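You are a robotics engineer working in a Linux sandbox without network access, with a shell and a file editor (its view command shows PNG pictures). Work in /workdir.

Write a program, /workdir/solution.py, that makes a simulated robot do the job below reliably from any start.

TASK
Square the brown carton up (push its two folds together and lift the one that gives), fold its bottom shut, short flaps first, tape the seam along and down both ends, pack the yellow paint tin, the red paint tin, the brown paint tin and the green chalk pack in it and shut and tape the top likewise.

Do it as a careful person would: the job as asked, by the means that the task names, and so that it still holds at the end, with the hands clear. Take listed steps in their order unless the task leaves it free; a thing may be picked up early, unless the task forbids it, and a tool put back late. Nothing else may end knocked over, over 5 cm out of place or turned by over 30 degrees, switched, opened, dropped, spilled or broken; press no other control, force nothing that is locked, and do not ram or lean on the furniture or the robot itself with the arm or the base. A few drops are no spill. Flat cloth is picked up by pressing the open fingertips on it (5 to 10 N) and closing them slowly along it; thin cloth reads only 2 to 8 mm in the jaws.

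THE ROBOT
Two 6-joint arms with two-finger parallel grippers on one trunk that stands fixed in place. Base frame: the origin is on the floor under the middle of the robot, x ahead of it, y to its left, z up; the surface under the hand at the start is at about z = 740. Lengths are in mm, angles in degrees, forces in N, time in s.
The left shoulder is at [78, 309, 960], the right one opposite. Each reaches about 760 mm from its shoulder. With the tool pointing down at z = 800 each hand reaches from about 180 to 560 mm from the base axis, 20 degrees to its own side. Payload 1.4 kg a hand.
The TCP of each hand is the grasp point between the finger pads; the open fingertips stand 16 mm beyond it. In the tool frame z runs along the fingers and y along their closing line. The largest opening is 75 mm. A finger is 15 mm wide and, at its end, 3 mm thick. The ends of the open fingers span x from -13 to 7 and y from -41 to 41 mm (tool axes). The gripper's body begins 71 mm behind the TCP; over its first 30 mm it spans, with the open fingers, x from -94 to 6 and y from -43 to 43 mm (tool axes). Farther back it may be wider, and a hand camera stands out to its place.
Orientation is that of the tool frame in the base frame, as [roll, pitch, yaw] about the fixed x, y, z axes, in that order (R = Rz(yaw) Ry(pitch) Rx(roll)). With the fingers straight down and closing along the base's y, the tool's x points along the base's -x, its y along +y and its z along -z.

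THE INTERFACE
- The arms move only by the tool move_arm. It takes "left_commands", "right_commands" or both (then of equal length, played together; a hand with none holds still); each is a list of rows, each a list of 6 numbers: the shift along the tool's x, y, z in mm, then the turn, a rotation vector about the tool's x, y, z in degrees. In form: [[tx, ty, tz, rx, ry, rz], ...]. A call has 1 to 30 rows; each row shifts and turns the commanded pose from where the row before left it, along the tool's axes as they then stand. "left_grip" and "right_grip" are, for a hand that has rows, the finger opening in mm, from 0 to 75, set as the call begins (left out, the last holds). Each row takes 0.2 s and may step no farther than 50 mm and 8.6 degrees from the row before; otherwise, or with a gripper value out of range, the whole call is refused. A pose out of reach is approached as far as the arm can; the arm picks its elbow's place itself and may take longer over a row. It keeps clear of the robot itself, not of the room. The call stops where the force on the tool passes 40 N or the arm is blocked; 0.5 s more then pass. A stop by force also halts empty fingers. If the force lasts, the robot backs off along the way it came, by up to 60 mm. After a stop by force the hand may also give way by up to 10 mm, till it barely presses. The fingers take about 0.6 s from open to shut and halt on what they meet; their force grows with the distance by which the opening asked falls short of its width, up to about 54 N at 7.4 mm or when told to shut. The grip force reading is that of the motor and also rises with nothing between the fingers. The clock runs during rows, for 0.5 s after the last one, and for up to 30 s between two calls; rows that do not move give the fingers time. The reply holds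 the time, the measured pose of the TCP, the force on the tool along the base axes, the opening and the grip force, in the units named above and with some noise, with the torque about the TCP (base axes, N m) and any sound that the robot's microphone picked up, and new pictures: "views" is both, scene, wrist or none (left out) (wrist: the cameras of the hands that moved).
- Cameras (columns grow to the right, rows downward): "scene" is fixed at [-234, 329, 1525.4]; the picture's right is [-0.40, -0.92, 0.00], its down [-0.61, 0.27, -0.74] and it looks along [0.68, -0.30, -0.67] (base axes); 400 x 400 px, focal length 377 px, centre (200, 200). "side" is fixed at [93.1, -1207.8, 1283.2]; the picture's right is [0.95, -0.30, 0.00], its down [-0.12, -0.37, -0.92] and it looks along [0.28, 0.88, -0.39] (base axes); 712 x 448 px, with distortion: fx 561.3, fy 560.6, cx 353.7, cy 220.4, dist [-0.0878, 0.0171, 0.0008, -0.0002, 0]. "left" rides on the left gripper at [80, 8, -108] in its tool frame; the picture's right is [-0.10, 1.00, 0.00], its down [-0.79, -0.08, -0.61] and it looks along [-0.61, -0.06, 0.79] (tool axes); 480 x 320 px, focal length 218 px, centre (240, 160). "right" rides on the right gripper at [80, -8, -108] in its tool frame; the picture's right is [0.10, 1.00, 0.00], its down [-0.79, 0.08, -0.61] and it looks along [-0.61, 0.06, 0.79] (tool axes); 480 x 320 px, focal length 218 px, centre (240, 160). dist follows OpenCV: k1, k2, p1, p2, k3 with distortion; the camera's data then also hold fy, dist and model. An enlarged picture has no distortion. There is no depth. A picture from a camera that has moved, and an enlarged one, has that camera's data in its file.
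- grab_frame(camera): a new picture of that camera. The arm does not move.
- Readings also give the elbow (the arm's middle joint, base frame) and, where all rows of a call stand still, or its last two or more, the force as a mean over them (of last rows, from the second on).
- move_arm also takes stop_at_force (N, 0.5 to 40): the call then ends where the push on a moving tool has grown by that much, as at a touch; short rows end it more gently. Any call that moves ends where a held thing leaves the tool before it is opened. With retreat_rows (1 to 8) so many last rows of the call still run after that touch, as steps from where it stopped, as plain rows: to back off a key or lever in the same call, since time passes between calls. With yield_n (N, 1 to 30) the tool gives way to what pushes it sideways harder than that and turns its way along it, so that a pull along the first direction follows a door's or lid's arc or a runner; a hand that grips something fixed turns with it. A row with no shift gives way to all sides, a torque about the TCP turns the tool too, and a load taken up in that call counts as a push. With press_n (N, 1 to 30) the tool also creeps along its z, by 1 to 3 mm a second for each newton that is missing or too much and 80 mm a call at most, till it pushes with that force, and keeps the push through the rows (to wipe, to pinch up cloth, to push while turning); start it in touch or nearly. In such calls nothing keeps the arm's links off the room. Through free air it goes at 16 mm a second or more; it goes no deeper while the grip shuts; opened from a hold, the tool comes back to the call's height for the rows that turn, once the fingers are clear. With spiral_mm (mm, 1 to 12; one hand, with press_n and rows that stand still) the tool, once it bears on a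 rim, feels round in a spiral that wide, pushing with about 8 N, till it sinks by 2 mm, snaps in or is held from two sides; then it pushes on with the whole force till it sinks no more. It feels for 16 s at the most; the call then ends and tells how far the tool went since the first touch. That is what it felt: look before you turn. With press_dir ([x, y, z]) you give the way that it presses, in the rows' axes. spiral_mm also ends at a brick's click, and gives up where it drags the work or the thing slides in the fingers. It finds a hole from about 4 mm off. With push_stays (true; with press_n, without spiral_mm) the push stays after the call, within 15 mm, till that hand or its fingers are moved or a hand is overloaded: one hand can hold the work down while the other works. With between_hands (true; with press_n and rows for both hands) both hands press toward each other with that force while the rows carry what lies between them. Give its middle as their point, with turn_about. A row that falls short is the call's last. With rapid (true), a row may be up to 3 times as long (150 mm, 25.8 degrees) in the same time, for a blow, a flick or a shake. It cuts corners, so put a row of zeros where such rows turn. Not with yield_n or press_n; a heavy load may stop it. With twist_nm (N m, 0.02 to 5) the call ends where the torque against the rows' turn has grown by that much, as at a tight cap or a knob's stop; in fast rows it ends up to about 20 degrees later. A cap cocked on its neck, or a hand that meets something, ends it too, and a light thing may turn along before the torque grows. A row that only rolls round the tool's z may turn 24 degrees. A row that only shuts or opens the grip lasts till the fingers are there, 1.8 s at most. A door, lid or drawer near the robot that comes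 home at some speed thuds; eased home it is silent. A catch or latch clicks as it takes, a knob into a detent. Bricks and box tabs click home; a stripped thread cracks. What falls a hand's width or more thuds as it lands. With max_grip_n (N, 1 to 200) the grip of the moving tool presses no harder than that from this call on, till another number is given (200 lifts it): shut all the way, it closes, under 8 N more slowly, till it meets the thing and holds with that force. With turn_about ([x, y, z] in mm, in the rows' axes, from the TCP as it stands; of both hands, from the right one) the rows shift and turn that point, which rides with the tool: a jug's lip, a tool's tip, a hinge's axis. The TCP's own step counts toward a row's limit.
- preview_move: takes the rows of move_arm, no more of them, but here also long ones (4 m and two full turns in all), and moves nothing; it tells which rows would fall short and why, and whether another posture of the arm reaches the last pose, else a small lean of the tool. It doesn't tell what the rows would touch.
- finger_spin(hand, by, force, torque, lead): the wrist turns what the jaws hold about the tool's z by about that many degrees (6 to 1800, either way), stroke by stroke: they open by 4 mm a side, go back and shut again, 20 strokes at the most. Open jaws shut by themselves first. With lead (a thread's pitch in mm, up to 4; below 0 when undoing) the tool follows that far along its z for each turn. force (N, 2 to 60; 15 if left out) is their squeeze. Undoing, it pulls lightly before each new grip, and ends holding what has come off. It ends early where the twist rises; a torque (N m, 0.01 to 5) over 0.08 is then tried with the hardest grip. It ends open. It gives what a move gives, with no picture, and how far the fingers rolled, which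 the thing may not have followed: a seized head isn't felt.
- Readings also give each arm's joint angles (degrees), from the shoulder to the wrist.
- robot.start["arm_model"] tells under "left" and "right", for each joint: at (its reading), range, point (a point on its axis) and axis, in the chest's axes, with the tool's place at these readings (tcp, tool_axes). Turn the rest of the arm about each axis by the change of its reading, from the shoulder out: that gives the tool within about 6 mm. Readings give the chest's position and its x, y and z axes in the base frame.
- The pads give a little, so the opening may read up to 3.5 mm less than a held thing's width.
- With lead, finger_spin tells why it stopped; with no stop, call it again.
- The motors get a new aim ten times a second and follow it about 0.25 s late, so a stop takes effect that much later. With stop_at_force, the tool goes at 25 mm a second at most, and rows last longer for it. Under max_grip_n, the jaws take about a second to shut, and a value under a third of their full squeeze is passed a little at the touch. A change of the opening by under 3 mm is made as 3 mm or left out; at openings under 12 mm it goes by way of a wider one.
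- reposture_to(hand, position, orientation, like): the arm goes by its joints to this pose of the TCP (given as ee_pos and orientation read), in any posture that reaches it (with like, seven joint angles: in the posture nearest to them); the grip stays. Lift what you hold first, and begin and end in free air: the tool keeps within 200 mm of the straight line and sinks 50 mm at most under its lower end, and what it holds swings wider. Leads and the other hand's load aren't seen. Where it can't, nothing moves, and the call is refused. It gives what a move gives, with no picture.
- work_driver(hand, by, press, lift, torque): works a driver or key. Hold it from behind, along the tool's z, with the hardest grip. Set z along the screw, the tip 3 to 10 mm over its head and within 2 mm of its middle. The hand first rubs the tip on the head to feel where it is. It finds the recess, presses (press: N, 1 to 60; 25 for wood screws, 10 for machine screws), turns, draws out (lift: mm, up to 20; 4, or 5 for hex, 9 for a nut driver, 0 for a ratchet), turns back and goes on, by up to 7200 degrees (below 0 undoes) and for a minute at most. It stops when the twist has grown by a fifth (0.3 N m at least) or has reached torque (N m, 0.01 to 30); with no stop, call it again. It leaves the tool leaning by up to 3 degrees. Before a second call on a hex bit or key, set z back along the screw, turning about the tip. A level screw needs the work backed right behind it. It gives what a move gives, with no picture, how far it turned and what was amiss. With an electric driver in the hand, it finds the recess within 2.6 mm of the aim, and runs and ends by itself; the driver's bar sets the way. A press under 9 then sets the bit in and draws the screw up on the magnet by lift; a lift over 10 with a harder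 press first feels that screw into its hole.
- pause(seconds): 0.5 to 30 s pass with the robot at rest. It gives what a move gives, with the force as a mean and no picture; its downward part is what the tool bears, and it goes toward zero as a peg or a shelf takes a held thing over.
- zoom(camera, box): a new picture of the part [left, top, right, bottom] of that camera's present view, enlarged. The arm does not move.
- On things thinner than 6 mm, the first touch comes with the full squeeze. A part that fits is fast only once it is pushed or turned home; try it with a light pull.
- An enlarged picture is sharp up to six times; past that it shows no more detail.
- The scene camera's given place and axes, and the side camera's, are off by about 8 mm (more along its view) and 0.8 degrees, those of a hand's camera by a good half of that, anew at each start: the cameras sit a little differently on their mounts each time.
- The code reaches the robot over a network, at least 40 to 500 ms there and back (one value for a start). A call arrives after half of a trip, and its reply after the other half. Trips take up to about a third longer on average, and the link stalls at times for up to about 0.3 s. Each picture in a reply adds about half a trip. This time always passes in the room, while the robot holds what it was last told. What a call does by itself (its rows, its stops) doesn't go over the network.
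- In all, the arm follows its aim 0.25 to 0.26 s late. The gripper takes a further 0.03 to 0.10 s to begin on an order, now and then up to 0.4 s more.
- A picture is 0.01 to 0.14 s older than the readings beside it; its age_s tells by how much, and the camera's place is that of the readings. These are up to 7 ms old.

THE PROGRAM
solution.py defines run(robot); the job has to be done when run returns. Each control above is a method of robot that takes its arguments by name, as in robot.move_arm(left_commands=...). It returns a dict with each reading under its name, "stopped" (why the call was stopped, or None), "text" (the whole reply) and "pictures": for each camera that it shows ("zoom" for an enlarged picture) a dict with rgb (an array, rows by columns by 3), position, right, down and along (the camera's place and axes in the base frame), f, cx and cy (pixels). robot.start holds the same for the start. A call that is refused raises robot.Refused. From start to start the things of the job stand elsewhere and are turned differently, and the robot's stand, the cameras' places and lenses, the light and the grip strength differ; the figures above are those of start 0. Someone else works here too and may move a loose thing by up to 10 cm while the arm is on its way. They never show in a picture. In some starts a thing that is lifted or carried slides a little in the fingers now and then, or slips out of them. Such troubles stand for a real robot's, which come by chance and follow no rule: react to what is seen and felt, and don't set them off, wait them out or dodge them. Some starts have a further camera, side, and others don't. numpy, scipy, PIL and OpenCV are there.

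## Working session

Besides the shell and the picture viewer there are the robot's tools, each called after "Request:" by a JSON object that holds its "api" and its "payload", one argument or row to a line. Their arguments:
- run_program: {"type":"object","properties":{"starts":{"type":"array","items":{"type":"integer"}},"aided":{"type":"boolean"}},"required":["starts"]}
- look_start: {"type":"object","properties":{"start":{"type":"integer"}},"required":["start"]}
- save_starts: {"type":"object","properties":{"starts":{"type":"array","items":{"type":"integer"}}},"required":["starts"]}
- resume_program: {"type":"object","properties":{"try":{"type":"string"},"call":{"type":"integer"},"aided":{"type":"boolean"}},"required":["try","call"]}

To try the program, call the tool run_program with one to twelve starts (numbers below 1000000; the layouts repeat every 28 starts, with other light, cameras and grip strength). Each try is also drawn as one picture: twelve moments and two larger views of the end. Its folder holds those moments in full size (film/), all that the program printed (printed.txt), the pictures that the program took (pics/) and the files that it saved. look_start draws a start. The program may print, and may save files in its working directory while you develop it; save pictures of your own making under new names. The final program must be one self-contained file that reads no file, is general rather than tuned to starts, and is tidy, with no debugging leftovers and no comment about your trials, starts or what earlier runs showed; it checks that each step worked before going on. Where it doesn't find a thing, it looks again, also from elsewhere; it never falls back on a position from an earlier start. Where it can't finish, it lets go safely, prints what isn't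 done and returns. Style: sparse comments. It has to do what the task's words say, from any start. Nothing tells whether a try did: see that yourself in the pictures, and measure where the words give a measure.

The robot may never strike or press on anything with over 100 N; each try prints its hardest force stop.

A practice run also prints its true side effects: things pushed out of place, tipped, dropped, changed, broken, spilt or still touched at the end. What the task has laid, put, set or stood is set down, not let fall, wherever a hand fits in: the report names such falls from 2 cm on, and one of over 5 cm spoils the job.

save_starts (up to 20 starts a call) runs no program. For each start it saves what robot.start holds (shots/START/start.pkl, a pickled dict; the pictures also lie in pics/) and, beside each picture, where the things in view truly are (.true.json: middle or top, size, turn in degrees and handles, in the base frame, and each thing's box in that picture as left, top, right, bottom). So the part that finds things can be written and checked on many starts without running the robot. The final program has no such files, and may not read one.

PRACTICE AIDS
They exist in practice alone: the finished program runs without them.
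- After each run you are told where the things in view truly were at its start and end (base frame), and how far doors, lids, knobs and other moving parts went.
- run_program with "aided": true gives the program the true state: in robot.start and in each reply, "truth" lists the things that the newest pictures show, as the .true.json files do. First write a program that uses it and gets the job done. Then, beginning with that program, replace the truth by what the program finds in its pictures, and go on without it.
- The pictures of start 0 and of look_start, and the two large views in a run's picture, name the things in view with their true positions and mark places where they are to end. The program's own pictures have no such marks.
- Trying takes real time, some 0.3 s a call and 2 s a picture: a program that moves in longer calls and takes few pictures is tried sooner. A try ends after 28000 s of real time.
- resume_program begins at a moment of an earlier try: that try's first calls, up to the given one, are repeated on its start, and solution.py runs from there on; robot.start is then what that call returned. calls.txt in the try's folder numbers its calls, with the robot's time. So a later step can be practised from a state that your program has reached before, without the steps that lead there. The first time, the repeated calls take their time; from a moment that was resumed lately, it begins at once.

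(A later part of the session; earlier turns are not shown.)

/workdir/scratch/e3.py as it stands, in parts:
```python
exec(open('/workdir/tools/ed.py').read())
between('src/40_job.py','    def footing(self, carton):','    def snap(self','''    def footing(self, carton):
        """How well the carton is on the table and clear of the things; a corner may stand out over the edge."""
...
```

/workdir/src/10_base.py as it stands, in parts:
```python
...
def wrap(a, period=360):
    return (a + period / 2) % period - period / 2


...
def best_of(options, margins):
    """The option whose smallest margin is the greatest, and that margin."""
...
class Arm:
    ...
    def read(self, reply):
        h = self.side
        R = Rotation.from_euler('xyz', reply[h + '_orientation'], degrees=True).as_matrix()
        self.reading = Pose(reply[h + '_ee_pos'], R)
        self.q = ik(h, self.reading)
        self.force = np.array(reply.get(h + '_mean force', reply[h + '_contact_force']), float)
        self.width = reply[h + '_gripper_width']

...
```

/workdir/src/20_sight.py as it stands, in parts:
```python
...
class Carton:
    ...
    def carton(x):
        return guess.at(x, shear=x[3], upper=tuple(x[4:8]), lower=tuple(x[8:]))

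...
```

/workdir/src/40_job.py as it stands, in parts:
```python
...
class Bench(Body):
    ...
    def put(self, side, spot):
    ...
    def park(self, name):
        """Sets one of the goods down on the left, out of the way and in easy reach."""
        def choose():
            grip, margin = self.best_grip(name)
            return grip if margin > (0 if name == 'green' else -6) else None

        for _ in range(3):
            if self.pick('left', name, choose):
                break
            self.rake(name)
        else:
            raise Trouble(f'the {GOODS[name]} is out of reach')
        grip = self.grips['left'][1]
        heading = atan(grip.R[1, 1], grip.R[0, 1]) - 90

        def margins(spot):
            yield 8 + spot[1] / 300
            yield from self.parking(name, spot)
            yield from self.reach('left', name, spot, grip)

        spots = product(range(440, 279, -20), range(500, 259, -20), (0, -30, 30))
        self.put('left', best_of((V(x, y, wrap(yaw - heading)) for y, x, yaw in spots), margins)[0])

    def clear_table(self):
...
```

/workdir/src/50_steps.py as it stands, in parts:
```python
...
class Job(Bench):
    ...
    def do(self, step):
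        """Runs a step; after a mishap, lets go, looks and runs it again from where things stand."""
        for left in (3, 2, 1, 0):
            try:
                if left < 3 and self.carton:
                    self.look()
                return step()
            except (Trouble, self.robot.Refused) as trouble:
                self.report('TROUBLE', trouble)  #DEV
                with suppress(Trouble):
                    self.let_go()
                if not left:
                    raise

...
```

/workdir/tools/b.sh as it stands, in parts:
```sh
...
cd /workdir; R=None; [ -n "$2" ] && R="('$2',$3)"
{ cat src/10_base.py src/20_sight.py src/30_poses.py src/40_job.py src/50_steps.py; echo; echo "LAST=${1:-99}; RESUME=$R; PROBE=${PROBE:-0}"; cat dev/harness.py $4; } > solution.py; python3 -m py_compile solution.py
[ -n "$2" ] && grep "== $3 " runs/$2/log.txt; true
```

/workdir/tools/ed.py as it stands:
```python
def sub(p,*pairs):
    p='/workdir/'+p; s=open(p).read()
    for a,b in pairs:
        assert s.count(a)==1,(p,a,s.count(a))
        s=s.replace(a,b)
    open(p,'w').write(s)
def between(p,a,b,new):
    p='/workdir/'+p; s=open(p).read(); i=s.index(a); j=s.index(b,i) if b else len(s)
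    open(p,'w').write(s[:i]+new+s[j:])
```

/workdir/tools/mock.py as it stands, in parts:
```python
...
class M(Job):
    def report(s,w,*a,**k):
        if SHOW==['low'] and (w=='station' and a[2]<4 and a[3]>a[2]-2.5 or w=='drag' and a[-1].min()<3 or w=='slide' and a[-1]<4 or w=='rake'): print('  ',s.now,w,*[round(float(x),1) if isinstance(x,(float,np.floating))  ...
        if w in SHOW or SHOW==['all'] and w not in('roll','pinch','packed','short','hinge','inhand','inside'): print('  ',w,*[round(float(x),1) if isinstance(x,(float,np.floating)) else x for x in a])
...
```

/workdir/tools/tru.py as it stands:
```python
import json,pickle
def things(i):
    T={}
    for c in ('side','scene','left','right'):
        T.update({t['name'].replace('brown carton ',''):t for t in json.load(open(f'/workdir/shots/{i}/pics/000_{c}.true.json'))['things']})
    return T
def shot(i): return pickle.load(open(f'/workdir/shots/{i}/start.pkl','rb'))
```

```bash
cd /workdir; cat > scratch/e4.py <<'E'
exec(open('/workdir/tools/ed.py').read())
sub('src/40_job.py',("""        self.put('left', best_of((V(x, y, wrap(yaw - heading)) for y, x, yaw in spots), margins)[0])
""","""        spot, margin = best_of((V(x, y, wrap(yaw - heading)) for y, x, yaw in spots), margins)
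        self.report('parking', name, spot, margin)  #DEV
        self.put('left', spot)
"""))
E
python3 scratch/e4.py; python3 tools/mock.py parking 1 $(seq 0 27) | grep -v calls | tr '\n' ' ' | sed 's/start/\nstart/g; s/   parking//g'
```

```text
start 0  green [480. 360. -30.] 9.2  yellow [360. 360.  42.] 9.2  red [440. 280. -11.] 8.9  brown [320. 280.  58.] 5.2 
start 1  yellow [480. 360.  43.] 9.2  green [ 360.  360. -180.] 9.2  red [440. 280.  48.] 8.9  brown [340. 280.  -7.] 7.6 
start 2  brown [480. 360.  29.] 9.2  red [380. 360.  12.] 9.2  green [ 420.  280. -150.] 7.1  yellow [300. 380.  -6.] 5.3 
start 3  red [480. 360.  23.] 9.2  yellow [440. 280.  42.] 5.6  brown [420. 400.  43.] -0.9 
start 4  green [480. 360. 150.] 9.2  yellow [360. 360.  42.] 9.2  brown [440. 280. -13.] 8.9  red [340. 280.  61.] 2.9 
start 5  brown [480. 360.  52.] 9.2  yellow [300. 380. -13.] 6.5  green [ 500.  280. -150.] 2.3 
start 6  yellow [420. 380.  14.] 8.3  red [300. 380. -13.] 3.1 
start 7  green [480. 360. 150.] 9.2  red [360. 360.  34.] 9.2  yellow [440. 280.  45.] 8.9  brown [320. 280.  67.] 5.2 
start 8  green [480. 360. 150.] 9.2  brown [360. 360.  34.] 9.2  yellow [440. 280. -18.] 8.9  red [320. 280.  38.] 5.2 
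start 9  green [480. 360. -30.] 9.2  brown [360. 360.  29.] 9.2  red [440. 280. -13.] 8.9  yellow [360. 280.  -9.] 1.9 
start 10  green [480. 360. -30.] 9.2  brown [380. 320.  34.] 9.1  red [460. 280.  62.] 7.8  yellow [400. 400. -23.] 1.7 
start 11  brown [480. 360.  46.] 9.2  red [380. 360.  -2.] 9.2  yellow [440. 280.  63.] 8.7  green [340. 280. -30.] 4.3 
start 12  brown [480. 360.  59.] 9.2  yellow [380. 360.   2.] 9.2  red [440. 280.  56.] 8.9 
start 13  red [480. 360.  69.] 9.2  green [360. 360.   0.] 9.2  brown [420. 280.  14.] 8.9  yellow [320. 280.  -5.] 5.2 
start 14  red [460. 360.  15.] 9.2  brown [380. 320.  14.] 9.1  green [360. 400. 170.] 1.7 
start 15  green [480. 360. 150.] 9.2  red [380. 340.  20.] 9.1  yellow [460. 280.  43.] 5.2  brown [340. 280.  35.] -1.7    HIT 0 left stand -11 
start 16  red [480. 360.  41.] 9.2  green [400. 300. -30.] 9.0  yellow [500. 280.  26.] 3.9  brown [400. 380. -15.] 1.7 
start 17  yellow [480. 360.  68.] 9.2  green [ 360.  360. -180.] 9.2  red [340. 280.  -5.] 7.9  brown [440. 280.   5.] 7.7 
start 18  brown [480. 360.  26.] 9.2  green [ 360.  360. -170.] 9.2  yellow [420. 280.  31.] 8.9  red [320. 280. -15.] 5.2 
start 19  green [480. 360. -30.] 9.2  brown [400. 300.  24.] 9.0  yellow [380. 380.  13.] 5.7  red [480. 280. -18.] 2.2 
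start 20  green [480. 360. -30.] 9.2  red [360. 360.  21.] 9.2  brown [440. 280. -24.] 8.9  yellow [340. 280. -12.] 3.9 
start 21  red [480. 360.  29.] 9.2  brown [400. 320.  16.] 9.1  green [500. 280.  30.] 3.8  yellow [400. 400.  38.] 1.7 
start 22  brown [480. 360.  51.] 9.2  yellow [380. 360.  22.] 9.2  red [420. 280.   7.] 8.9  green [320. 280.  30.] 3.4 
start 23  red [480. 360.  43.] 9.2  brown [380. 360.  -3.] 9.2  yellow [440. 280.  62.] 8.8  green [340. 280. 160.] 3.7 
start 24  yellow [480. 360.  23.] 9.2  brown [380. 360.  35.] 9.2  red [420. 280.  26.] 8.9  green [500. 280.  10.] -2.0 
start 25  brown [360. 280.  48.] 6.3 
start 26  red [480. 360.  16.] 9.2  brown [440. 280.  52.] 6.5 
start 27  red [400. 360.  43.] 9.2  brown [340. 300.  47.] 9.0  green [480. 400. 160.] 1.7 
```

```bash
cd /workdir; grep -h -o "table \[.*" runs/10[89]_*/log.txt | head -20; sed -i 's/spots = product(range(440, 279, -20), range(500, 259, -20), (0, -30, 30))/spots = product(range(440, 279, -20), range(520, 259, -20), (0, -30, 30, -55, 55))/' src/40_job.py;  python3 tools/mock.py parking 1 3 5 10 14 15 16 21 24 27 | grep -v calls | tr '\n' ' ' | sed 's/start/\nstart/g; s/   parking//g'
```

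```text
table [ 170. -800.] [800. 415.]
table [ 215. -800.] [800. 400.]
table [ 215. -800.] [800. 455.]
table [ 170. -800.] [800. 405.]
table [ 230. -800.] [800. 515.]
table [ 170. -800.] [800. 350.]
table [ 215. -800.] [800. 510.]
table [ 210. -800.] [800. 455.]
table [ 170. -800.] [800. 415.]
table [ 315. -800.] [800. 450.]
table [ 330. -800.] [800. 495.]
table [ 315. -800.] [800. 500.]
table [ 225. -800.] [800. 455.]
table [ 230. -800.] [800. 510.]
table [ 170. -800.] [800. 350.]
table [ 210. -800.] [800. 455.]

start 3  red [480. 360.  23.] 9.2  yellow [440. 280.  67.] 7.1  brown [420. 400. -42.] -0.9 
start 5  brown [480. 360.  52.] 9.2  yellow [300. 360. -38.] 9.2  green [ 520.  280. -125.] 7.7 
start 10  green [500. 360. -55.] 9.2  brown [400. 360.  34.] 9.2  red [440. 280.  32.] 8.9  yellow [360. 280.   7.] 2.9 
start 14  red [460. 360.  15.] 9.2  brown [380. 320.  14.] 9.1  green [360. 400. 170.] 1.7 
start 15  green [500. 360. 125.] 9.2  red [400. 360.  20.] 9.2  yellow [460. 280.  43.] 8.2  brown [360. 280.  60.] 2.6 
start 16  red [480. 360.  41.] 9.2  green [400. 300. -30.] 9.0  yellow [500. 280.  26.] 3.9  brown [400. 380. -15.] 1.7 
start 21  red [480. 360.  29.] 9.2  brown [400. 320.  16.] 9.1  green [520. 280.  55.] 6.3  yellow [400. 400.  38.] 1.7 
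start 24  yellow [480. 360.  23.] 9.2  brown [380. 360.  35.] 9.2  red [420. 280.  26.] 8.9  green [520. 280.  65.] 3.8 
start 27  red [400. 360.  43.] 9.2  brown [340. 300.  47.] 9.0  green [500. 380. 135.] 8.3 
```

```bash
cd /workdir; cat > src/60_run.py <<'E'


def run(robot):
    job = Job(robot)
    steps = job.steps()
    for i, (_, step) in enumerate(steps):
        try:
            job.do(step)
        except Exception as trouble:
            left = [name for name, _ in steps[i:]]
            if step != job.return_gun:
                with suppress(Exception):
                    job.do(job.return_gun)
                    left.pop()
            print(f'Stopped: {trouble}. Not done: {"; ".join(left)}.')
            return
    print('The carton is packed and taped shut.')
E
cat > src/00_head.py <<'E'
"""Squares a flat carton up, shuts and tapes its bottom, packs it, and shuts and tapes its top.

All is found in the pictures of the two hand cameras, after the arms have been calibrated on the flat carton.
Lengths are in mm, angles in degrees, forces in N.
"""
E
cat > tools/final.sh <<'E'
#!/bin/bash
cd /workdir; cat src/00_head.py src/10_base.py src/20_sight.py src/30_poses.py src/40_job.py src/50_steps.py src/60_run.py | grep -v '#DEV' > solution.py; python3 -m py_compile solution.py; wc solution.py
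E
chmod +x tools/final.sh
cat > scratch/e5.py <<'E'
exec(open('/workdir/tools/ed.py').read())
sub('src/50_steps.py',("""            except (Trouble, self.robot.Refused) as trouble:
                self.report('TROUBLE', trouble)  #DEV
                with suppress(Trouble):""","""            except Exception:
                self.report('TROUBLE', repr(sys.exc_info()[1]))  #DEV
                with suppress(Exception):"""))
E
python3 scratch/e5.py; tools/final.sh; tools/b.sh 99
```

```text
 1894 10926 88667 solution.py
```

Request:
{"api": "run_program", "payload": {
  "starts": [31,35,37,42,43,49,50,52,34,39],
  "aided": true
}}

```text
start 31: the program ran to its end; ended at 2855 s after 1416 calls; force stops 0; side effects: none; picture: runs/111_start31/film.png
truly, at the start (base frame, mm): brown carton middle [495.0, -48.0, 742.0], turned -97.0 degrees; yellow paint tin middle [517.0, 207.0, 759.0], turned -108.0 degrees; brown carton inside top [451.0, -43.0, 813.0], turned -97.0 degrees; red paint tin middle [504.0, 114.0, 759.0], turned 166.0 degrees; brown paint tin middle [593.0, 173.0, 759.0], turned -179.0 degrees; green chalk pack middle [582.0, 327.0, 753.0], turned -18.0 degrees; brown carton front bottom flap middle [409.0, -38.0, 742.0], turned to 0.0 degrees (shut 90.0, open 0.0); brown carton left bottom flap middle [416.0, -9.0, 748.0], turned to 0.0 degrees (shut 90.0, open 0.0); brown carton back bottom flap middle [393.0, -177.0, 751.0], turned to 0.0 degrees (shut 90.0, open 0.0); brown carton right bottom flap middle [394.0, -208.0, 744.0], turned to -0.0 degrees (shut 90.0, open 0.0); brown carton left wall middle [498.0, -18.0, 748.0], turned to 2.0 degrees (shut 90.0, open 0.0); brown carton back wall middle [479.0, -187.0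, 751.0], turned to 178.0 degrees (shut 90.0, open 0.0); brown carton right wall middle [475.0, -217.0, 744.0], turned to 2.0 degrees (shut 90.0, open 0.0); brown carton left top flap middle [580.0, -28.0, 748.0], turned to 0.0 degrees (shut 90.0, open 0.0); brown carton front top flap middle [581.0, -58.0, 742.0], turned to 0.0 degrees (shut 90.0, open 0.0); brown carton back top flap middle [565.0, -197.0, 751.0], turned to 0.0 degrees (shut 90.0, open 0.0)
truly, at the end (base frame, mm): brown carton middle [550.0, 11.0, 792.0], turned -59.0 degrees; yellow paint tin middle [475.0, -84.0, 767.0], turned -115.0 degrees; brown carton inside top [488.0, -26.0, 748.0], turned -59.0 degrees; red paint tin middle [504.0, 26.0, 766.0], turned 83.0 degrees; brown paint tin middle [544.0, -42.0, 766.0], turned 54.0 degrees; green chalk pack middle [444.0, -14.0, 760.0], turned 31.0 degrees; red tape gun middle [420.0, -601.0, 769.0], turned 39.0 degrees; brown carton back top flap middle [450.0, -56.0, 871.0], turned to 39.5 degrees (shut 90.0, open 0.0); brown carton back wall middle [430.0, -68.0, 793.0], turned to 92.7 degrees (shut 90.0, open 0.0); brown carton right top flap middle [523.0, -86.0, 840.0], turned to 88.4 degrees (shut 90.0, open 0.0); brown carton left wall middle [438.0, 59.0, 793.0], turned to 87.3 degrees (shut 90.0, open 0.0); brown carton right wall middle [542.0, -116.0, 793.0], turned to 87.3 degrees (shut 90.0, open 0.0); brown carton left top flap middle [457.0, 29.0, 840.0], turned to 88.4 degrees (shut 90.0, open 0.0)
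truly, parts that move: brown carton front bottom flap turns from 90 (shut) to 0 (open) degrees: 0 at the start, -1.1 to 90.3 on the way, 89.8 at the end; brown carton left bottom flap turns from 90 (shut) to 0 (open) degrees: 0 at the start, 0 to 137 on the way, 89.6 at the end; brown carton back bottom flap turns from 90 (shut) to 0 (open) degrees: 0 at the start, -19.3 to 90.3 on the way, 89.8 at the end; brown carton right bottom flap turns from 90 (shut) to 0 (open) degrees: -0 at the start, -0 to 131.4 on the way, 89.7 at the end; brown carton left wall turns from 90 (shut) to 0 (open) degrees: 2 at the start, 2 to 135 on the way, 87.3 at the end; brown carton back wall turns from 90 (shut) to 0 (open) degrees: 178 at the start, 45 to 178 on the way, 92.7 at the end; brown carton right wall turns from 90 (shut) to 0 (open) degrees: 2 at the start, 2 to 135 on the way, 87.3 at the end; brown carton left top flap turns from 90 (shut) to 0 (open) degrees: 0 at the start, -0.1 to 137.7 on the way, 88.4 at the end
FAILED 13 tape the top 1416 Trouble('the carton does not get to where there is room')

start 35: the program ran to its end; ended at 2409 s after 1082 calls; force stops 0; side effects: none; picture: runs/111_start35/film.png
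truly, at the start (base frame, mm): brown carton middle [297.0, -180.0, 742.0], turned -63.0 degrees; yellow paint tin middle [468.0, -109.0, 759.0], turned 124.0 degrees; brown carton inside top [257.0, -200.0, 813.0], turned -63.0 degrees; red paint tin middle [393.0, 74.0, 759.0], turned -12.0 degrees; brown paint tin middle [487.0, -19.0, 759.0], turned 145.0 degrees; green chalk pack middle [314.0, 137.0, 753.0], turned 75.0 degrees; brown carton back wall middle [360.0, -305.0, 751.0], turned to 178.0 degrees (shut 90.0, open 0.0); brown carton back bottom flap middle [282.0, -343.0, 751.0], turned to 0.0 degrees (shut 90.0, open 0.0); brown carton right wall middle [373.0, -332.0, 744.0], turned to 2.0 degrees (shut 90.0, open 0.0); brown carton right bottom flap middle [299.0, -369.0, 744.0], turned to -0.0 degrees (shut 90.0, open 0.0); brown carton back top flap middle [437.0, -266.0, 751.0], turned to 0.0 degrees (shut 90.0, open 0.0); brown carton right top flap middle [447.0, -295.0, 744.0], turned to -0.0 degrees (shut 90.0, open 0.0); brown carton front bottom flap middle [220.0, -218.0, 742.0], turned to 0.0 degrees (shut 90.0, open 0.0); brown carton left wall middle [284.0, -153.0, 748.0], turned to 2.0 degrees (shut 90.0, open 0.0); brown carton left bottom flap middle [210.0, -190.0, 748.0], turned to 0.0 degrees (shut 90.0, open 0.0); brown carton front top flap middle [374.0, -141.0, 742.0], turned to 0.0 degrees (shut 90.0, open 0.0)
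truly, at the end (base frame, mm): brown carton middle [479.0, 158.0, 792.0], turned -18.0 degrees; yellow paint tin middle [485.0, 37.0, 766.0], turned 165.0 degrees; brown carton inside top [457.0, 90.0, 748.0], turned -18.0 degrees; red paint tin middle [437.0, 141.0, 766.0], turned -66.0 degrees; brown paint tin middle [508.0, 112.0, 766.0], turned 75.0 degrees; green chalk pack middle [417.0, 73.0, 760.0], turned -110.0 degrees; red tape gun middle [446.0, -552.0, 769.0], turned 3.0 degrees; brown carton left top flap middle [398.0, 111.0, 839.0], turned to 90.0 degrees (shut 90.0, open 0.0); brown carton front top flap middle [468.0, 124.0, 843.0], turned to 90.3 degrees (shut 90.0, open 0.0); brown carton left wall middle [363.0, 121.0, 792.0], turned to 87.2 degrees (shut 90.0, open 0.0); brown carton left bottom flap middle [398.0, 111.0, 745.0], turned to 89.7 degrees (shut 90.0, open 0.0); brown carton back top flap middle [452.0, 53.0, 843.0], turned to 90.0 degrees (shut 90.0, open 0.0); brown carton front bottom flap middle [468.0, 124.0, 742.0], turned to 90.0 degrees (shut 90.0, open 0.0); brown carton right top flap middle [522.0, 66.0, 839.0], turned to 90.0 degrees (shut 90.0, open 0.0); folded painting shirt middle [430.0, 743.0, 771.0], turned -89.0 degrees
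truly, parts that move: brown carton back wall turns from 90 (shut) to 0 (open) degrees: 178 at the start, 45 to 178 on the way, 92.8 at the end; brown carton back bottom flap turns from 90 (shut) to 0 (open) degrees: 0 at the start, -20.9 to 90.3 on the way, 90 at the end; brown carton right wall turns from 90 (shut) to 0 (open) degrees: 2 at the start, 2 to 135 on the way, 87.2 at the end; brown carton right bottom flap turns from 90 (shut) to 0 (open) degrees: -0 at the start, -0 to 136.7 on the way, 89.7 at the end; brown carton back top flap turns from 90 (shut) to 0 (open) degrees: 0 at the start, -1.3 to 90.3 on the way, 90 at the end; brown carton right top flap turns from 90 (shut) to 0 (open) degrees: -0 at the start, -0 to 137.8 on the way, 90 at the end; brown carton front bottom flap turns from 90 (shut) to 0 (open) degrees: 0 at the start, -1.1 to 90.3 on the way, 90 at the end; brown carton left wall turns from 90 (shut) to 0 (open) degrees: 2 at the start, 2 to 135 on the way, 87.2 at the end
done 1082

start 37: the program ran to its end; ended at 2867 s after 1363 calls; force stops 0; side effects: none; picture: runs/111_start37/film.png
truly, at the start (base frame, mm): brown carton middle [370.0, -139.0, 742.0], turned -93.0 degrees; yellow paint tin middle [633.0, 81.0, 759.0], turned 119.0 degrees; brown carton inside top [326.0, -137.0, 813.0], turned -93.0 degrees; red paint tin middle [493.0, 170.0, 759.0], turned 118.0 degrees; brown paint tin middle [473.0, 68.0, 759.0], turned -53.0 degrees; green chalk pack middle [317.0, 46.0, 753.0], turned 7.0 degrees; brown carton left bottom flap middle [290.0, -104.0, 748.0], turned to 0.0 degrees (shut 90.0, open 0.0); brown carton front bottom flap middle [284.0, -134.0, 742.0], turned to 0.0 degrees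 (shut 90.0, open 0.0); brown carton left wall middle [372.0, -109.0, 748.0], turned to 2.0 degrees (shut 90.0, open 0.0); brown carton back bottom flap middle [276.0, -274.0, 751.0], turned to 0.0 degrees (shut 90.0, open 0.0); brown carton back wall middle [362.0, -279.0, 751.0], turned to 178.0 degrees (shut 90.0, open 0.0); brown carton left top flap middle [454.0, -114.0, 748.0], turned to 0.0 degrees (shut 90.0, open 0.0); brown carton right bottom flap middle [278.0, -304.0, 744.0], turned to -0.0 degrees (shut 90.0, open 0.0); brown carton front top flap middle [456.0, -144.0, 742.0], turned to 0.0 degrees (shut 90.0, open 0.0); brown carton right wall middle [361.0, -309.0, 744.0], turned to 2.0 degrees (shut 90.0, open 0.0); brown carton back top flap middle [448.0, -284.0, 751.0], turned to 0.0 degrees (shut 90.0, open 0.0)
truly, at the end (base frame, mm): brown carton middle [498.0, 159.0, 792.0], turned -13.0 degrees; yellow paint tin middle [516.0, 37.0, 767.0], turned -143.0 degrees; brown carton inside top [481.0, 89.0, 748.0], turned -13.0 degrees; red paint tin middle [453.0, 129.0, 766.0], turned 74.0 degrees; brown paint tin middle [532.0, 120.0, 766.0], turned -157.0 degrees; green chalk pack middle [442.0, 65.0, 760.0], turned 77.0 degrees; red tape gun middle [360.0, -592.0, 769.0], turned 49.0 degrees; brown carton front top flap middle [493.0, 137.0, 871.0], turned to 39.8 degrees (shut 90.0, open 0.0); brown carton left top flap middle [420.0, 105.0, 840.0], turned to 88.4 degrees (shut 90.0, open 0.0); brown carton left wall middle [385.0, 111.0, 793.0], turned to 87.2 degrees (shut 90.0, open 0.0); brown carton left bottom flap middle [420.0, 105.0, 746.0], turned to 89.6 degrees (shut 90.0, open 0.0); brown carton back top flap middle [477.0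, 40.0, 871.0], turned to 39.3 degrees (shut 90.0, open 0.0)
truly, parts that move: brown carton left bottom flap turns from 90 (shut) to 0 (open) degrees: 0 at the start, 0 to 138.2 on the way, 89.6 at the end; brown carton front bottom flap turns from 90 (shut) to 0 (open) degrees: 0 at the start, -1.2 to 90.4 on the way, 89.8 at the end; brown carton left wall turns from 90 (shut) to 0 (open) degrees: 2 at the start, 2 to 135 on the way, 87.2 at the end; brown carton back bottom flap turns from 90 (shut) to 0 (open) degrees: 0 at the start, -19.5 to 90.3 on the way, 89.8 at the end; brown carton back wall turns from 90 (shut) to 0 (open) degrees: 178 at the start, 45 to 178 on the way, 92.8 at the end; brown carton left top flap turns from 90 (shut) to 0 (open) degrees: 0 at the start, 0 to 137.7 on the way, 88.4 at the end; brown carton right bottom flap turns from 90 (shut) to 0 (open) degrees: -0 at the start, -0 to 135.1 on the way, 89.7 at the end; brown carton front top flap turns from 90 (shut) to 0 (open) degrees: 0 at the start, -0.3 to 80.2 on the way, 39.8 at the end
FAILED 13 tape the top 1363 Trouble('the carton does not get to where there is room')

start 42: the program ran to its end; ended at 2083 s after 1136 calls; force stops 0; side effects: none; picture: runs/111_start42/film.png
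truly, at the start (base frame, mm): brown carton middle [445.0, -75.0, 742.0], turned -68.0 degrees; yellow paint tin middle [555.0, 319.0, 759.0], turned -62.0 degrees; brown carton inside top [403.0, -92.0, 813.0], turned -68.0 degrees; red paint tin middle [398.0, 211.0, 759.0], turned -160.0 degrees; brown paint tin middle [506.0, 186.0, 759.0], turned -164.0 degrees; green chalk pack middle [656.0, 103.0, 753.0], turned 73.0 degrees; brown carton left bottom flap middle [357.0, -78.0, 748.0], turned to 0.0 degrees (shut 90.0, open 0.0); brown carton front bottom flap middle [365.0, -107.0, 742.0], turned to 0.0 degrees (shut 90.0, open 0.0); brown carton left wall middle [434.0, -47.0, 748.0], turned to 2.0 degrees (shut 90.0, open 0.0); brown carton back bottom flap middle [416.0, -237.0, 751.0], turned to 0.0 degrees (shut 90.0, open 0.0); brown carton right bottom flap middle [431.0, -264.0, 744.0], turned to -0.0 degrees (shut 90.0, open 0.0); brown carton back wall middle [497.0, -205.0, 751.0], turned to 178.0 degrees (shut 90.0, open 0.0); brown carton left top flap middle [510.0, -17.0, 748.0], turned to 0.0 degrees (shut 90.0, open 0.0); brown carton front top flap middle [525.0, -43.0, 742.0], turned to 0.0 degrees (shut 90.0, open 0.0); brown carton right wall middle [508.0, -233.0, 744.0], turned to 2.0 degrees (shut 90.0, open 0.0); brown carton back top flap middle [577.0, -173.0, 751.0], turned to 0.0 degrees (shut 90.0, open 0.0)
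truly, at the end (base frame, mm): brown carton middle [543.0, 64.0, 792.0], turned -30.0 degrees; yellow paint tin middle [524.0, -55.0, 766.0], turned -4.0 degrees; brown carton inside top [507.0, 2.0, 748.0], turned -30.0 degrees; red paint tin middle [495.0, 52.0, 766.0], turned 134.0 degrees; brown paint tin middle [565.0, 17.0, 766.0], turned 94.0 degrees; green chalk pack middle [463.0, -9.0, 760.0], turned -120.0 degrees; red tape gun middle [525.0, -479.0, 769.0], turned 8.0 degrees; brown carton left top flap middle [453.0, 35.0, 839.0], turned to 90.0 degrees (shut 90.0, open 0.0); brown carton left wall middle [421.0, 52.0, 792.0], turned to 87.2 degrees (shut 90.0, open 0.0)
truly, parts that move: brown carton left bottom flap turns from 90 (shut) to 0 (open) degrees: 0 at the start, 0 to 135.2 on the way, 89.7 at the end; brown carton front bottom flap turns from 90 (shut) to 0 (open) degrees: 0 at the start, -0.3 to 90.3 on the way, 90 at the end; brown carton left wall turns from 90 (shut) to 0 (open) degrees: 2 at the start, 2 to 135 on the way, 87.2 at the end; brown carton back bottom flap turns from 90 (shut) to 0 (open) degrees: 0 at the start, -20.2 to 90.3 on the way, 90 at the end; brown carton right bottom flap turns from 90 (shut) to 0 (open) degrees: -0 at the start, -0 to 134 on the way, 89.7 at the end; brown carton back wall turns from 90 (shut) to 0 (open) degrees: 178 at the start, 45 to 178 on the way, 92.8 at the end; brown carton left top flap turns from 90 (shut) to 0 (open) degrees: 0 at the start, 0 to 137.8 on the way, 90 at the end; brown carton front top flap turns from 90 (shut) to 0 (open) degrees: 0 at the start, -0.6 to 90.3 on the way, 90.3 at the end
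done 1136

start 43: the program ran to its end; ended at 2168 s after 1084 calls; force stops 0; side effects: none; picture: runs/111_start43/film.png
truly, at the start (base frame, mm): brown carton middle [522.0, -98.0, 742.0], turned -106.0 degrees; yellow paint tin middle [654.0, 166.0, 759.0], turned -15.0 degrees; brown carton inside top [479.0, -86.0, 813.0], turned -106.0 degrees; red paint tin middle [504.0, 137.0, 759.0], turned 4.0 degrees; brown paint tin middle [751.0, 244.0, 759.0], turned -104.0 degrees; green chalk pack middle [408.0, 116.0, 753.0], turned 134.0 degrees; brown carton back bottom flap middle [400.0, -209.0, 751.0], turned to 0.0 degrees (shut 90.0, open 0.0); brown carton front bottom flap middle [439.0, -74.0, 742.0], turned to 0.0 degrees (shut 90.0, open 0.0); brown carton right bottom flap middle [396.0, -239.0, 744.0], turned to -0.0 degrees (shut 90.0, open 0.0); brown carton left bottom flap middle [451.0, -47.0, 748.0], turned to 0.0 degrees (shut 90.0, open 0.0); brown carton back wall middle [483.0, -233.0, 751.0], turned to 178.0 degrees (shut 90.0, open 0.0); brown carton left wall middle [530.0, -69.0, 748.0], turned to 2.0 degrees (shut 90.0, open 0.0); brown carton back top flap middle [566.0, -257.0, 751.0], turned to 0.0 degrees (shut 90.0, open 0.0); brown carton front top flap middle [605.0, -122.0, 742.0], turned to 0.0 degrees (shut 90.0, open 0.0); brown carton left top flap middle [610.0, -92.0, 748.0], turned to 0.0 degrees (shut 90.0, open 0.0)
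truly, at the end (base frame, mm): brown carton middle [541.0, 68.0, 792.0], turned -28.0 degrees; yellow paint tin middle [530.0, -54.0, 766.0], turned 128.0 degrees; brown carton inside top [507.0, 5.0, 748.0], turned -28.0 degrees; red paint tin middle [496.0, 56.0, 766.0], turned -93.0 degrees; brown paint tin middle [563.0, 18.0, 766.0], turned -176.0 degrees; green chalk pack middle [466.0, -9.0, 760.0], turned 62.0 degrees; red tape gun middle [575.0, -492.0, 769.0], turned 0.0 degrees; brown carton left top flap middle [453.0, 36.0, 839.0], turned to 90.0 degrees (shut 90.0, open 0.0); brown carton left wall middle [420.0, 51.0, 792.0], turned to 87.2 degrees (shut 90.0, open 0.0)
truly, parts that move: brown carton back bottom flap turns from 90 (shut) to 0 (open) degrees: 0 at the start, -18.6 to 90.3 on the way, 90 at the end; brown carton front bottom flap turns from 90 (shut) to 0 (open) degrees: 0 at the start, -0.7 to 90.3 on the way, 90 at the end; brown carton right bottom flap turns from 90 (shut) to 0 (open) degrees: -0 at the start, -0 to 131.9 on the way, 89.7 at the end; brown carton left bottom flap turns from 90 (shut) to 0 (open) degrees: 0 at the start, 0 to 137.1 on the way, 89.7 at the end; brown carton back wall turns from 90 (shut) to 0 (open) degrees: 178 at the start, 45 to 178 on the way, 92.8 at the end; brown carton left wall turns from 90 (shut) to 0 (open) degrees: 2 at the start, 2 to 135 on the way, 87.2 at the end; brown carton back top flap turns from 90 (shut) to 0 (open) degrees: 0 at the start, -0.9 to 90.3 on the way, 90 at the end; brown carton front top flap turns from 90 (shut) to 0 (open) degrees: 0 at the start, -0.2 to 90.3 on the way, 90.3 at the end
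done 1084

start 49: the program ran to its end; ended at 2371 s after 1166 calls; force stops 0; side effects: none; picture: runs/111_start49/film.png
truly, at the start (base frame, mm): brown carton middle [471.0, -133.0, 742.0], turned -54.0 degrees; yellow paint tin middle [691.0, 28.0, 759.0], turned 111.0 degrees; brown carton inside top [435.0, -159.0, 813.0], turned -54.0 degrees; red paint tin middle [446.0, 88.0, 759.0], turned -7.0 degrees; brown paint tin middle [544.0, 158.0, 759.0], turned 18.0 degrees; green chalk pack middle [543.0, 246.0, 753.0], turned -28.0 degrees; brown carton left bottom flap middle [386.0, -157.0, 748.0], turned to 0.0 degrees (shut 90.0, open 0.0); brown carton front bottom flap middle [401.0, -184.0, 742.0], turned to 0.0 degrees (shut 90.0, open 0.0); brown carton left wall middle [453.0, -108.0, 748.0], turned to 2.0 degrees (shut 90.0, open 0.0); brown carton left top flap middle [520.0, -60.0, 748.0], turned to 0.0 degrees (shut 90.0, open 0.0); brown carton back bottom flap middle [483.0, -297.0, 751.0], turned to 0.0 degrees (shut 90.0, open 0.0); brown carton front top flap middle [540.0, -82.0, 742.0], turned to 0.0 degrees (shut 90.0, open 0.0); brown carton back wall middle [553.0, -246.0, 751.0], turned to 178.0 degrees (shut 90.0, open 0.0); brown carton right bottom flap middle [504.0, -319.0, 744.0], turned to -0.0 degrees (shut 90.0, open 0.0); brown carton right wall middle [571.0, -270.0, 744.0], turned to 2.0 degrees (shut 90.0, open 0.0); brown carton back top flap middle [623.0, -195.0, 751.0], turned to 0.0 degrees (shut 90.0, open 0.0)
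truly, at the end (base frame, mm): brown carton middle [551.0, 34.0, 792.0], turned -29.0 degrees; yellow paint tin middle [531.0, -87.0, 766.0], turned 121.0 degrees; brown carton inside top [516.0, -29.0, 748.0], turned -29.0 degrees; red paint tin middle [500.0, 21.0, 766.0], turned -75.0 degrees; brown paint tin middle [574.0, -10.0, 766.0], turned -64.0 degrees; green chalk pack middle [473.0, -42.0, 760.0], turned 61.0 degrees; red tape gun middle [589.0, -445.0, 769.0], turned 7.0 degrees; brown carton back wall middle [487.0, -95.0, 792.0], turned to 92.8 degrees (shut 90.0, open 0.0); brown carton back top flap middle [504.0, -64.0, 843.0], turned to 90.0 degrees (shut 90.0, open 0.0)
truly, parts that move: brown carton left bottom flap turns from 90 (shut) to 0 (open) degrees: 0 at the start, 0 to 134.4 on the way, 89.7 at the end; brown carton front bottom flap turns from 90 (shut) to 0 (open) degrees: 0 at the start, -1.7 to 90.4 on the way, 90 at the end; brown carton left wall turns from 90 (shut) to 0 (open) degrees: 2 at the start, 2 to 135 on the way, 87.2 at the end; brown carton left top flap turns from 90 (shut) to 0 (open) degrees: 0 at the start, 0 to 137.8 on the way, 90 at the end; brown carton back bottom flap turns from 90 (shut) to 0 (open) degrees: 0 at the start, -18.6 to 90.3 on the way, 90 at the end; brown carton front top flap turns from 90 (shut) to 0 (open) degrees: 0 at the start, -0.7 to 90.3 on the way, 90.3 at the end; brown carton back wall turns from 90 (shut) to 0 (open) degrees: 178 at the start, 45 to 178 on the way, 92.8 at the end; brown carton right bottom flap turns from 90 (shut) to 0 (open) degrees: -0 at the start, -0 to 134 on the way, 89.7 at the end
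done 1166

start 50: the program ran to its end; ended at 2039 s after 1056 calls; force stops 0; side effects: none; picture: runs/111_start50/film.png
truly, at the start (base frame, mm): brown carton middle [431.0, -86.0, 742.0], turned -89.0 degrees; yellow paint tin middle [446.0, 144.0, 759.0], turned 32.0 degrees; brown carton inside top [387.0, -87.0, 813.0], turned -89.0 degrees; red paint tin middle [575.0, 233.0, 759.0], turned -71.0 degrees; brown paint tin middle [301.0, 122.0, 759.0], turned 94.0 degrees; green chalk pack middle [640.0, 99.0, 753.0], turned -87.0 degrees; brown carton left bottom flap middle [348.0, -58.0, 748.0], turned to 0.0 degrees (shut 90.0, open 0.0); brown carton front bottom flap middle [345.0, -88.0, 742.0], turned to 0.0 degrees (shut 90.0, open 0.0); brown carton left wall middle [431.0, -56.0, 748.0], turned to 2.0 degrees (shut 90.0, open 0.0); brown carton back bottom flap middle [348.0, -228.0, 751.0], turned to 0.0 degrees (shut 90.0, open 0.0); brown carton back wall middle [434.0, -226.0, 751.0], turned to 178.0 degrees (shut 90.0, open 0.0); brown carton right bottom flap middle [352.0, -258.0, 744.0], turned to -0.0 degrees (shut 90.0, open 0.0); brown carton left top flap middle [513.0, -55.0, 748.0], turned to 0.0 degrees (shut 90.0, open 0.0); brown carton front top flap middle [518.0, -85.0, 742.0], turned to 0.0 degrees (shut 90.0, open 0.0); brown carton right wall middle [435.0, -256.0, 744.0], turned to 2.0 degrees (shut 90.0, open 0.0); brown carton back top flap middle [520.0, -224.0, 751.0], turned to 0.0 degrees (shut 90.0, open 0.0)
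truly, at the end (base frame, mm): brown carton middle [529.0, 29.0, 792.0], turned -34.0 degrees; yellow paint tin middle [500.0, -87.0, 766.0], turned 111.0 degrees; brown carton inside top [489.0, -30.0, 748.0], turned -34.0 degrees; red paint tin middle [479.0, 20.0, 766.0], turned 117.0 degrees; brown paint tin middle [544.0, -22.0, 766.0], turned 24.0 degrees; green chalk pack middle [442.0, -38.0, 760.0], turned 56.0 degrees; red tape gun middle [436.0, -502.0, 769.0], turned -10.0 degrees; brown carton back wall middle [454.0, -94.0, 792.0], turned to 92.8 degrees (shut 90.0, open 0.0); brown carton back top flap middle [474.0, -64.0, 843.0], turned to 90.1 degrees (shut 90.0, open 0.0); brown carton right top flap middle [545.0, -71.0, 839.0], turned to 90.0 degrees (shut 90.0, open 0.0)
truly, parts that move: brown carton left bottom flap turns from 90 (shut) to 0 (open) degrees: 0 at the start, 0 to 137.5 on the way, 89.7 at the end; brown carton front bottom flap turns from 90 (shut) to 0 (open) degrees: 0 at the start, -1.2 to 90.4 on the way, 90 at the end; brown carton left wall turns from 90 (shut) to 0 (open) degrees: 2 at the start, 2 to 135 on the way, 87.2 at the end; brown carton back bottom flap turns from 90 (shut) to 0 (open) degrees: 0 at the start, -19.6 to 90.3 on the way, 90 at the end; brown carton back wall turns from 90 (shut) to 0 (open) degrees: 178 at the start, 45 to 178 on the way, 92.8 at the end; brown carton right bottom flap turns from 90 (shut) to 0 (open) degrees: -0 at the start, -0 to 133.8 on the way, 89.7 at the end; brown carton left top flap turns from 90 (shut) to 0 (open) degrees: 0 at the start, 0 to 137.8 on the way, 89.9 at the end; brown carton front top flap turns from 90 (shut) to 0 (open) degrees: 0 at the start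, -0.3 to 90.3 on the way, 90.3 at the end
done 1056

start 52: the program ran to its end; ended at 2004 s after 1067 calls; force stops 0; side effects: none; picture: runs/111_start52/film.png
truly, at the start (base frame, mm): brown carton middle [410.0, -172.0, 742.0], turned -63.0 degrees; yellow paint tin middle [373.0, 165.0, 759.0], turned 62.0 degrees; brown carton inside top [371.0, -192.0, 813.0], turned -63.0 degrees; red paint tin middle [485.0, 96.0, 759.0], turned -162.0 degrees; brown paint tin middle [391.0, 65.0, 759.0], turned 37.0 degrees; green chalk pack middle [667.0, 80.0, 753.0], turned 6.0 degrees; brown carton left bottom flap middle [323.0, -182.0, 748.0], turned to 0.0 degrees (shut 90.0, open 0.0); brown carton front bottom flap middle [334.0, -211.0, 742.0], turned to 0.0 degrees (shut 90.0, open 0.0); brown carton left wall middle [397.0, -145.0, 748.0], turned to 2.0 degrees (shut 90.0, open 0.0); brown carton back bottom flap middle [397.0, -335.0, 751.0], turned to 0.0 degrees (shut 90.0, open 0.0); brown carton left top flap middle [470.0, -107.0, 748.0], turned to 0.0 degrees (shut 90.0, open 0.0); brown carton front top flap middle [487.0, -132.0, 742.0], turned to 0.0 degrees (shut 90.0, open 0.0); brown carton back wall middle [474.0, -296.0, 751.0], turned to 178.0 degrees (shut 90.0, open 0.0); brown carton right bottom flap middle [414.0, -361.0, 744.0], turned to -0.0 degrees (shut 90.0, open 0.0); brown carton right wall middle [488.0, -323.0, 744.0], turned to 2.0 degrees (shut 90.0, open 0.0); brown carton back top flap middle [551.0, -257.0, 751.0], turned to 0.0 degrees (shut 90.0, open 0.0)
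truly, at the end (base frame, mm): brown carton middle [529.0, 37.0, 792.0], turned -27.0 degrees; yellow paint tin middle [512.0, -83.0, 766.0], turned 108.0 degrees; brown carton inside top [497.0, -27.0, 748.0], turned -27.0 degrees; red paint tin middle [481.0, 19.0, 766.0], turned 130.0 degrees; brown paint tin middle [549.0, -12.0, 766.0], turned -23.0 degrees; green chalk pack middle [452.0, -40.0, 760.0], turned 63.0 degrees; red tape gun middle [515.0, -596.0, 769.0], turned -15.0 degrees; brown carton back wall middle [471.0, -94.0, 792.0], turned to 92.8 degrees (shut 90.0, open 0.0); brown carton back top flap middle [487.0, -62.0, 843.0], turned to 90.0 degrees (shut 90.0, open 0.0)
truly, parts that move: brown carton left bottom flap turns from 90 (shut) to 0 (open) degrees: 0 at the start, 0 to 150.9 on the way, 89.7 at the end; brown carton front bottom flap turns from 90 (shut) to 0 (open) degrees: 0 at the start, -1 to 90.3 on the way, 90 at the end; brown carton left wall turns from 90 (shut) to 0 (open) degrees: 2 at the start, 2 to 135 on the way, 87.2 at the end; brown carton back bottom flap turns from 90 (shut) to 0 (open) degrees: 0 at the start, -19.1 to 90.3 on the way, 90 at the end; brown carton left top flap turns from 90 (shut) to 0 (open) degrees: 0 at the start, 0 to 137.8 on the way, 90 at the end; brown carton front top flap turns from 90 (shut) to 0 (open) degrees: 0 at the start, -0.3 to 90.3 on the way, 90.3 at the end; brown carton back wall turns from 90 (shut) to 0 (open) degrees: 178 at the start, 45 to 178 on the way, 92.8 at the end; brown carton right bottom flap turns from 90 (shut) to 0 (open) degrees: -0 at the start, -0 to 132.2 on the way, 89.7 at the end
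done 1067

start 34: the program ran to its end; ended at 1861 s after 985 calls; force stops 0; side effects: none; picture: runs/111_start34/film.png
truly, at the start (base frame, mm): brown carton middle [420.0, -60.0, 742.0], turned -90.0 degrees; yellow paint tin middle [457.0, 199.0, 759.0], turned 2.0 degrees; brown carton inside top [375.0, -60.0, 813.0], turned -90.0 degrees; red paint tin middle [604.0, 130.0, 759.0], turned -175.0 degrees; brown paint tin middle [474.0, 302.0, 759.0], turned -159.0 degrees; green chalk pack middle [342.0, 296.0, 753.0], turned -70.0 degrees; brown carton left bottom flap middle [338.0, -30.0, 748.0], turned to 0.0 degrees (shut 90.0, open 0.0); brown carton front bottom flap middle [334.0, -60.0, 742.0], turned to 0.0 degrees (shut 90.0, open 0.0); brown carton left wall middle [420.0, -30.0, 748.0], turned to 2.0 degrees (shut 90.0, open 0.0); brown carton back bottom flap middle [334.0, -200.0, 751.0], turned to 0.0 degrees (shut 90.0, open 0.0); brown carton right bottom flap middle [338.0, -230.0, 744.0], turned to -0.0 degrees (shut 90.0, open 0.0); brown carton back wall middle [420.0, -200.0, 751.0], turned to 178.0 degrees (shut 90.0, open 0.0); brown carton left top flap middle [502.0, -30.0, 748.0], turned to 0.0 degrees (shut 90.0, open 0.0); brown carton right wall middle [420.0, -230.0, 744.0], turned to 2.0 degrees (shut 90.0, open 0.0); brown carton front top flap middle [506.0, -60.0, 742.0], turned to 0.0 degrees (shut 90.0, open 0.0); brown carton back top flap middle [506.0, -200.0, 751.0], turned to 0.0 degrees (shut 90.0, open 0.0)
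truly, at the end (base frame, mm): brown carton middle [538.0, 94.0, 792.0], turned -28.0 degrees; yellow paint tin middle [526.0, -22.0, 766.0], turned 119.0 degrees; brown carton inside top [504.0, 31.0, 748.0], turned -28.0 degrees; red paint tin middle [491.0, 83.0, 766.0], turned 85.0 degrees; brown paint tin middle [562.0, 48.0, 766.0], turned 122.0 degrees; green chalk pack middle [462.0, 17.0, 760.0], turned 62.0 degrees; red tape gun middle [454.0, -456.0, 769.0], turned 10.0 degrees; brown carton left top flap middle [449.0, 62.0, 839.0], turned to 89.9 degrees (shut 90.0, open 0.0); brown carton left wall middle [417.0, 77.0, 792.0], turned to 87.2 degrees (shut 90.0, open 0.0)
truly, parts that move: brown carton left bottom flap turns from 90 (shut) to 0 (open) degrees: 0 at the start, 0 to 137.6 on the way, 89.7 at the end; brown carton front bottom flap turns from 90 (shut) to 0 (open) degrees: 0 at the start, -0.9 to 90.3 on the way, 90 at the end; brown carton left wall turns from 90 (shut) to 0 (open) degrees: 2 at the start, 2 to 135 on the way, 87.2 at the end; brown carton back bottom flap turns from 90 (shut) to 0 (open) degrees: 0 at the start, -19.3 to 90.3 on the way, 90 at the end; brown carton right bottom flap turns from 90 (shut) to 0 (open) degrees: -0 at the start, -0 to 132.3 on the way, 89.7 at the end; brown carton back wall turns from 90 (shut) to 0 (open) degrees: 178 at the start, 45 to 178 on the way, 92.8 at the end; brown carton left top flap turns from 90 (shut) to 0 (open) degrees: 0 at the start, 0 to 137.8 on the way, 89.9 at the end; brown carton right wall turns from 90 (shut) to 0 (open) degrees: 2 at the start, 2 to 135 on the way, 87.2 at the end
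done 985

start 39: the program ran to its end; ended at 1945 s after 1067 calls; force stops 0; side effects: none; picture: runs/111_start39/film.png
truly, at the start (base frame, mm): brown carton middle [361.0, -160.0, 742.0], turned -95.0 degrees; yellow paint tin middle [477.0, 31.0, 759.0], turned 102.0 degrees; brown carton inside top [316.0, -156.0, 813.0], turned -95.0 degrees; red paint tin middle [423.0, 111.0, 759.0], turned -177.0 degrees; brown paint tin middle [326.0, 27.0, 759.0], turned -120.0 degrees; green chalk pack middle [522.0, 198.0, 753.0], turned 24.0 degrees; brown carton left wall middle [363.0, -130.0, 748.0], turned to 2.0 degrees (shut 90.0, open 0.0); brown carton left bottom flap middle [281.0, -123.0, 748.0], turned to 0.0 degrees (shut 90.0, open 0.0); brown carton front bottom flap middle [275.0, -153.0, 742.0], turned to 0.0 degrees (shut 90.0, open 0.0); brown carton left top flap middle [445.0, -138.0, 748.0], turned to 0.0 degrees (shut 90.0, open 0.0); brown carton front top flap middle [447.0, -168.0, 742.0], turned to 0.0 degrees (shut 90.0, open 0.0); brown carton back wall middle [348.0, -300.0, 751.0], turned to 178.0 degrees (shut 90.0, open 0.0); brown carton back bottom flap middle [262.0, -292.0, 751.0], turned to 0.0 degrees (shut 90.0, open 0.0); brown carton back top flap middle [434.0, -307.0, 751.0], turned to 0.0 degrees (shut 90.0, open 0.0); brown carton right wall middle [346.0, -330.0, 744.0], turned to 2.0 degrees (shut 90.0, open 0.0); brown carton right bottom flap middle [264.0, -323.0, 744.0], turned to -0.0 degrees (shut 90.0, open 0.0)
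truly, at the end (base frame, mm): brown carton middle [506.0, 24.0, 792.0], turned -35.0 degrees; yellow paint tin middle [481.0, -91.0, 766.0], turned -75.0 degrees; brown carton inside top [465.0, -35.0, 748.0], turned -35.0 degrees; red paint tin middle [460.0, 16.0, 766.0], turned 56.0 degrees; brown paint tin middle [522.0, -24.0, 766.0], turned -171.0 degrees; green chalk pack middle [420.0, -42.0, 760.0], turned 55.0 degrees; red tape gun middle [482.0, -539.0, 769.0], turned 16.0 degrees; brown carton back wall middle [429.0, -97.0, 792.0], turned to 92.8 degrees (shut 90.0, open 0.0); brown carton back top flap middle [450.0, -68.0, 843.0], turned to 90.2 degrees (shut 90.0, open 0.0)
truly, parts that move: brown carton left wall turns from 90 (shut) to 0 (open) degrees: 2 at the start, 2 to 135 on the way, 87.2 at the end; brown carton left bottom flap turns from 90 (shut) to 0 (open) degrees: 0 at the start, 0 to 141.4 on the way, 89.7 at the end; brown carton front bottom flap turns from 90 (shut) to 0 (open) degrees: 0 at the start, -2.1 to 90.4 on the way, 90 at the end; brown carton left top flap turns from 90 (shut) to 0 (open) degrees: 0 at the start, 0 to 137.9 on the way, 89.9 at the end; brown carton front top flap turns from 90 (shut) to 0 (open) degrees: 0 at the start, -0.6 to 90.3 on the way, 90.2 at the end; brown carton back wall turns from 90 (shut) to 0 (open) degrees: 178 at the start, 45 to 178 on the way, 92.8 at the end; brown carton back bottom flap turns from 90 (shut) to 0 (open) degrees: 0 at the start, -18.4 to 90.3 on the way, 90 at the end; brown carton back top flap turns from 90 (shut) to 0 (open) degrees: 0 at the start, -1.6 to 90.4 on the way, 90.2 at the end
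done 1067
```

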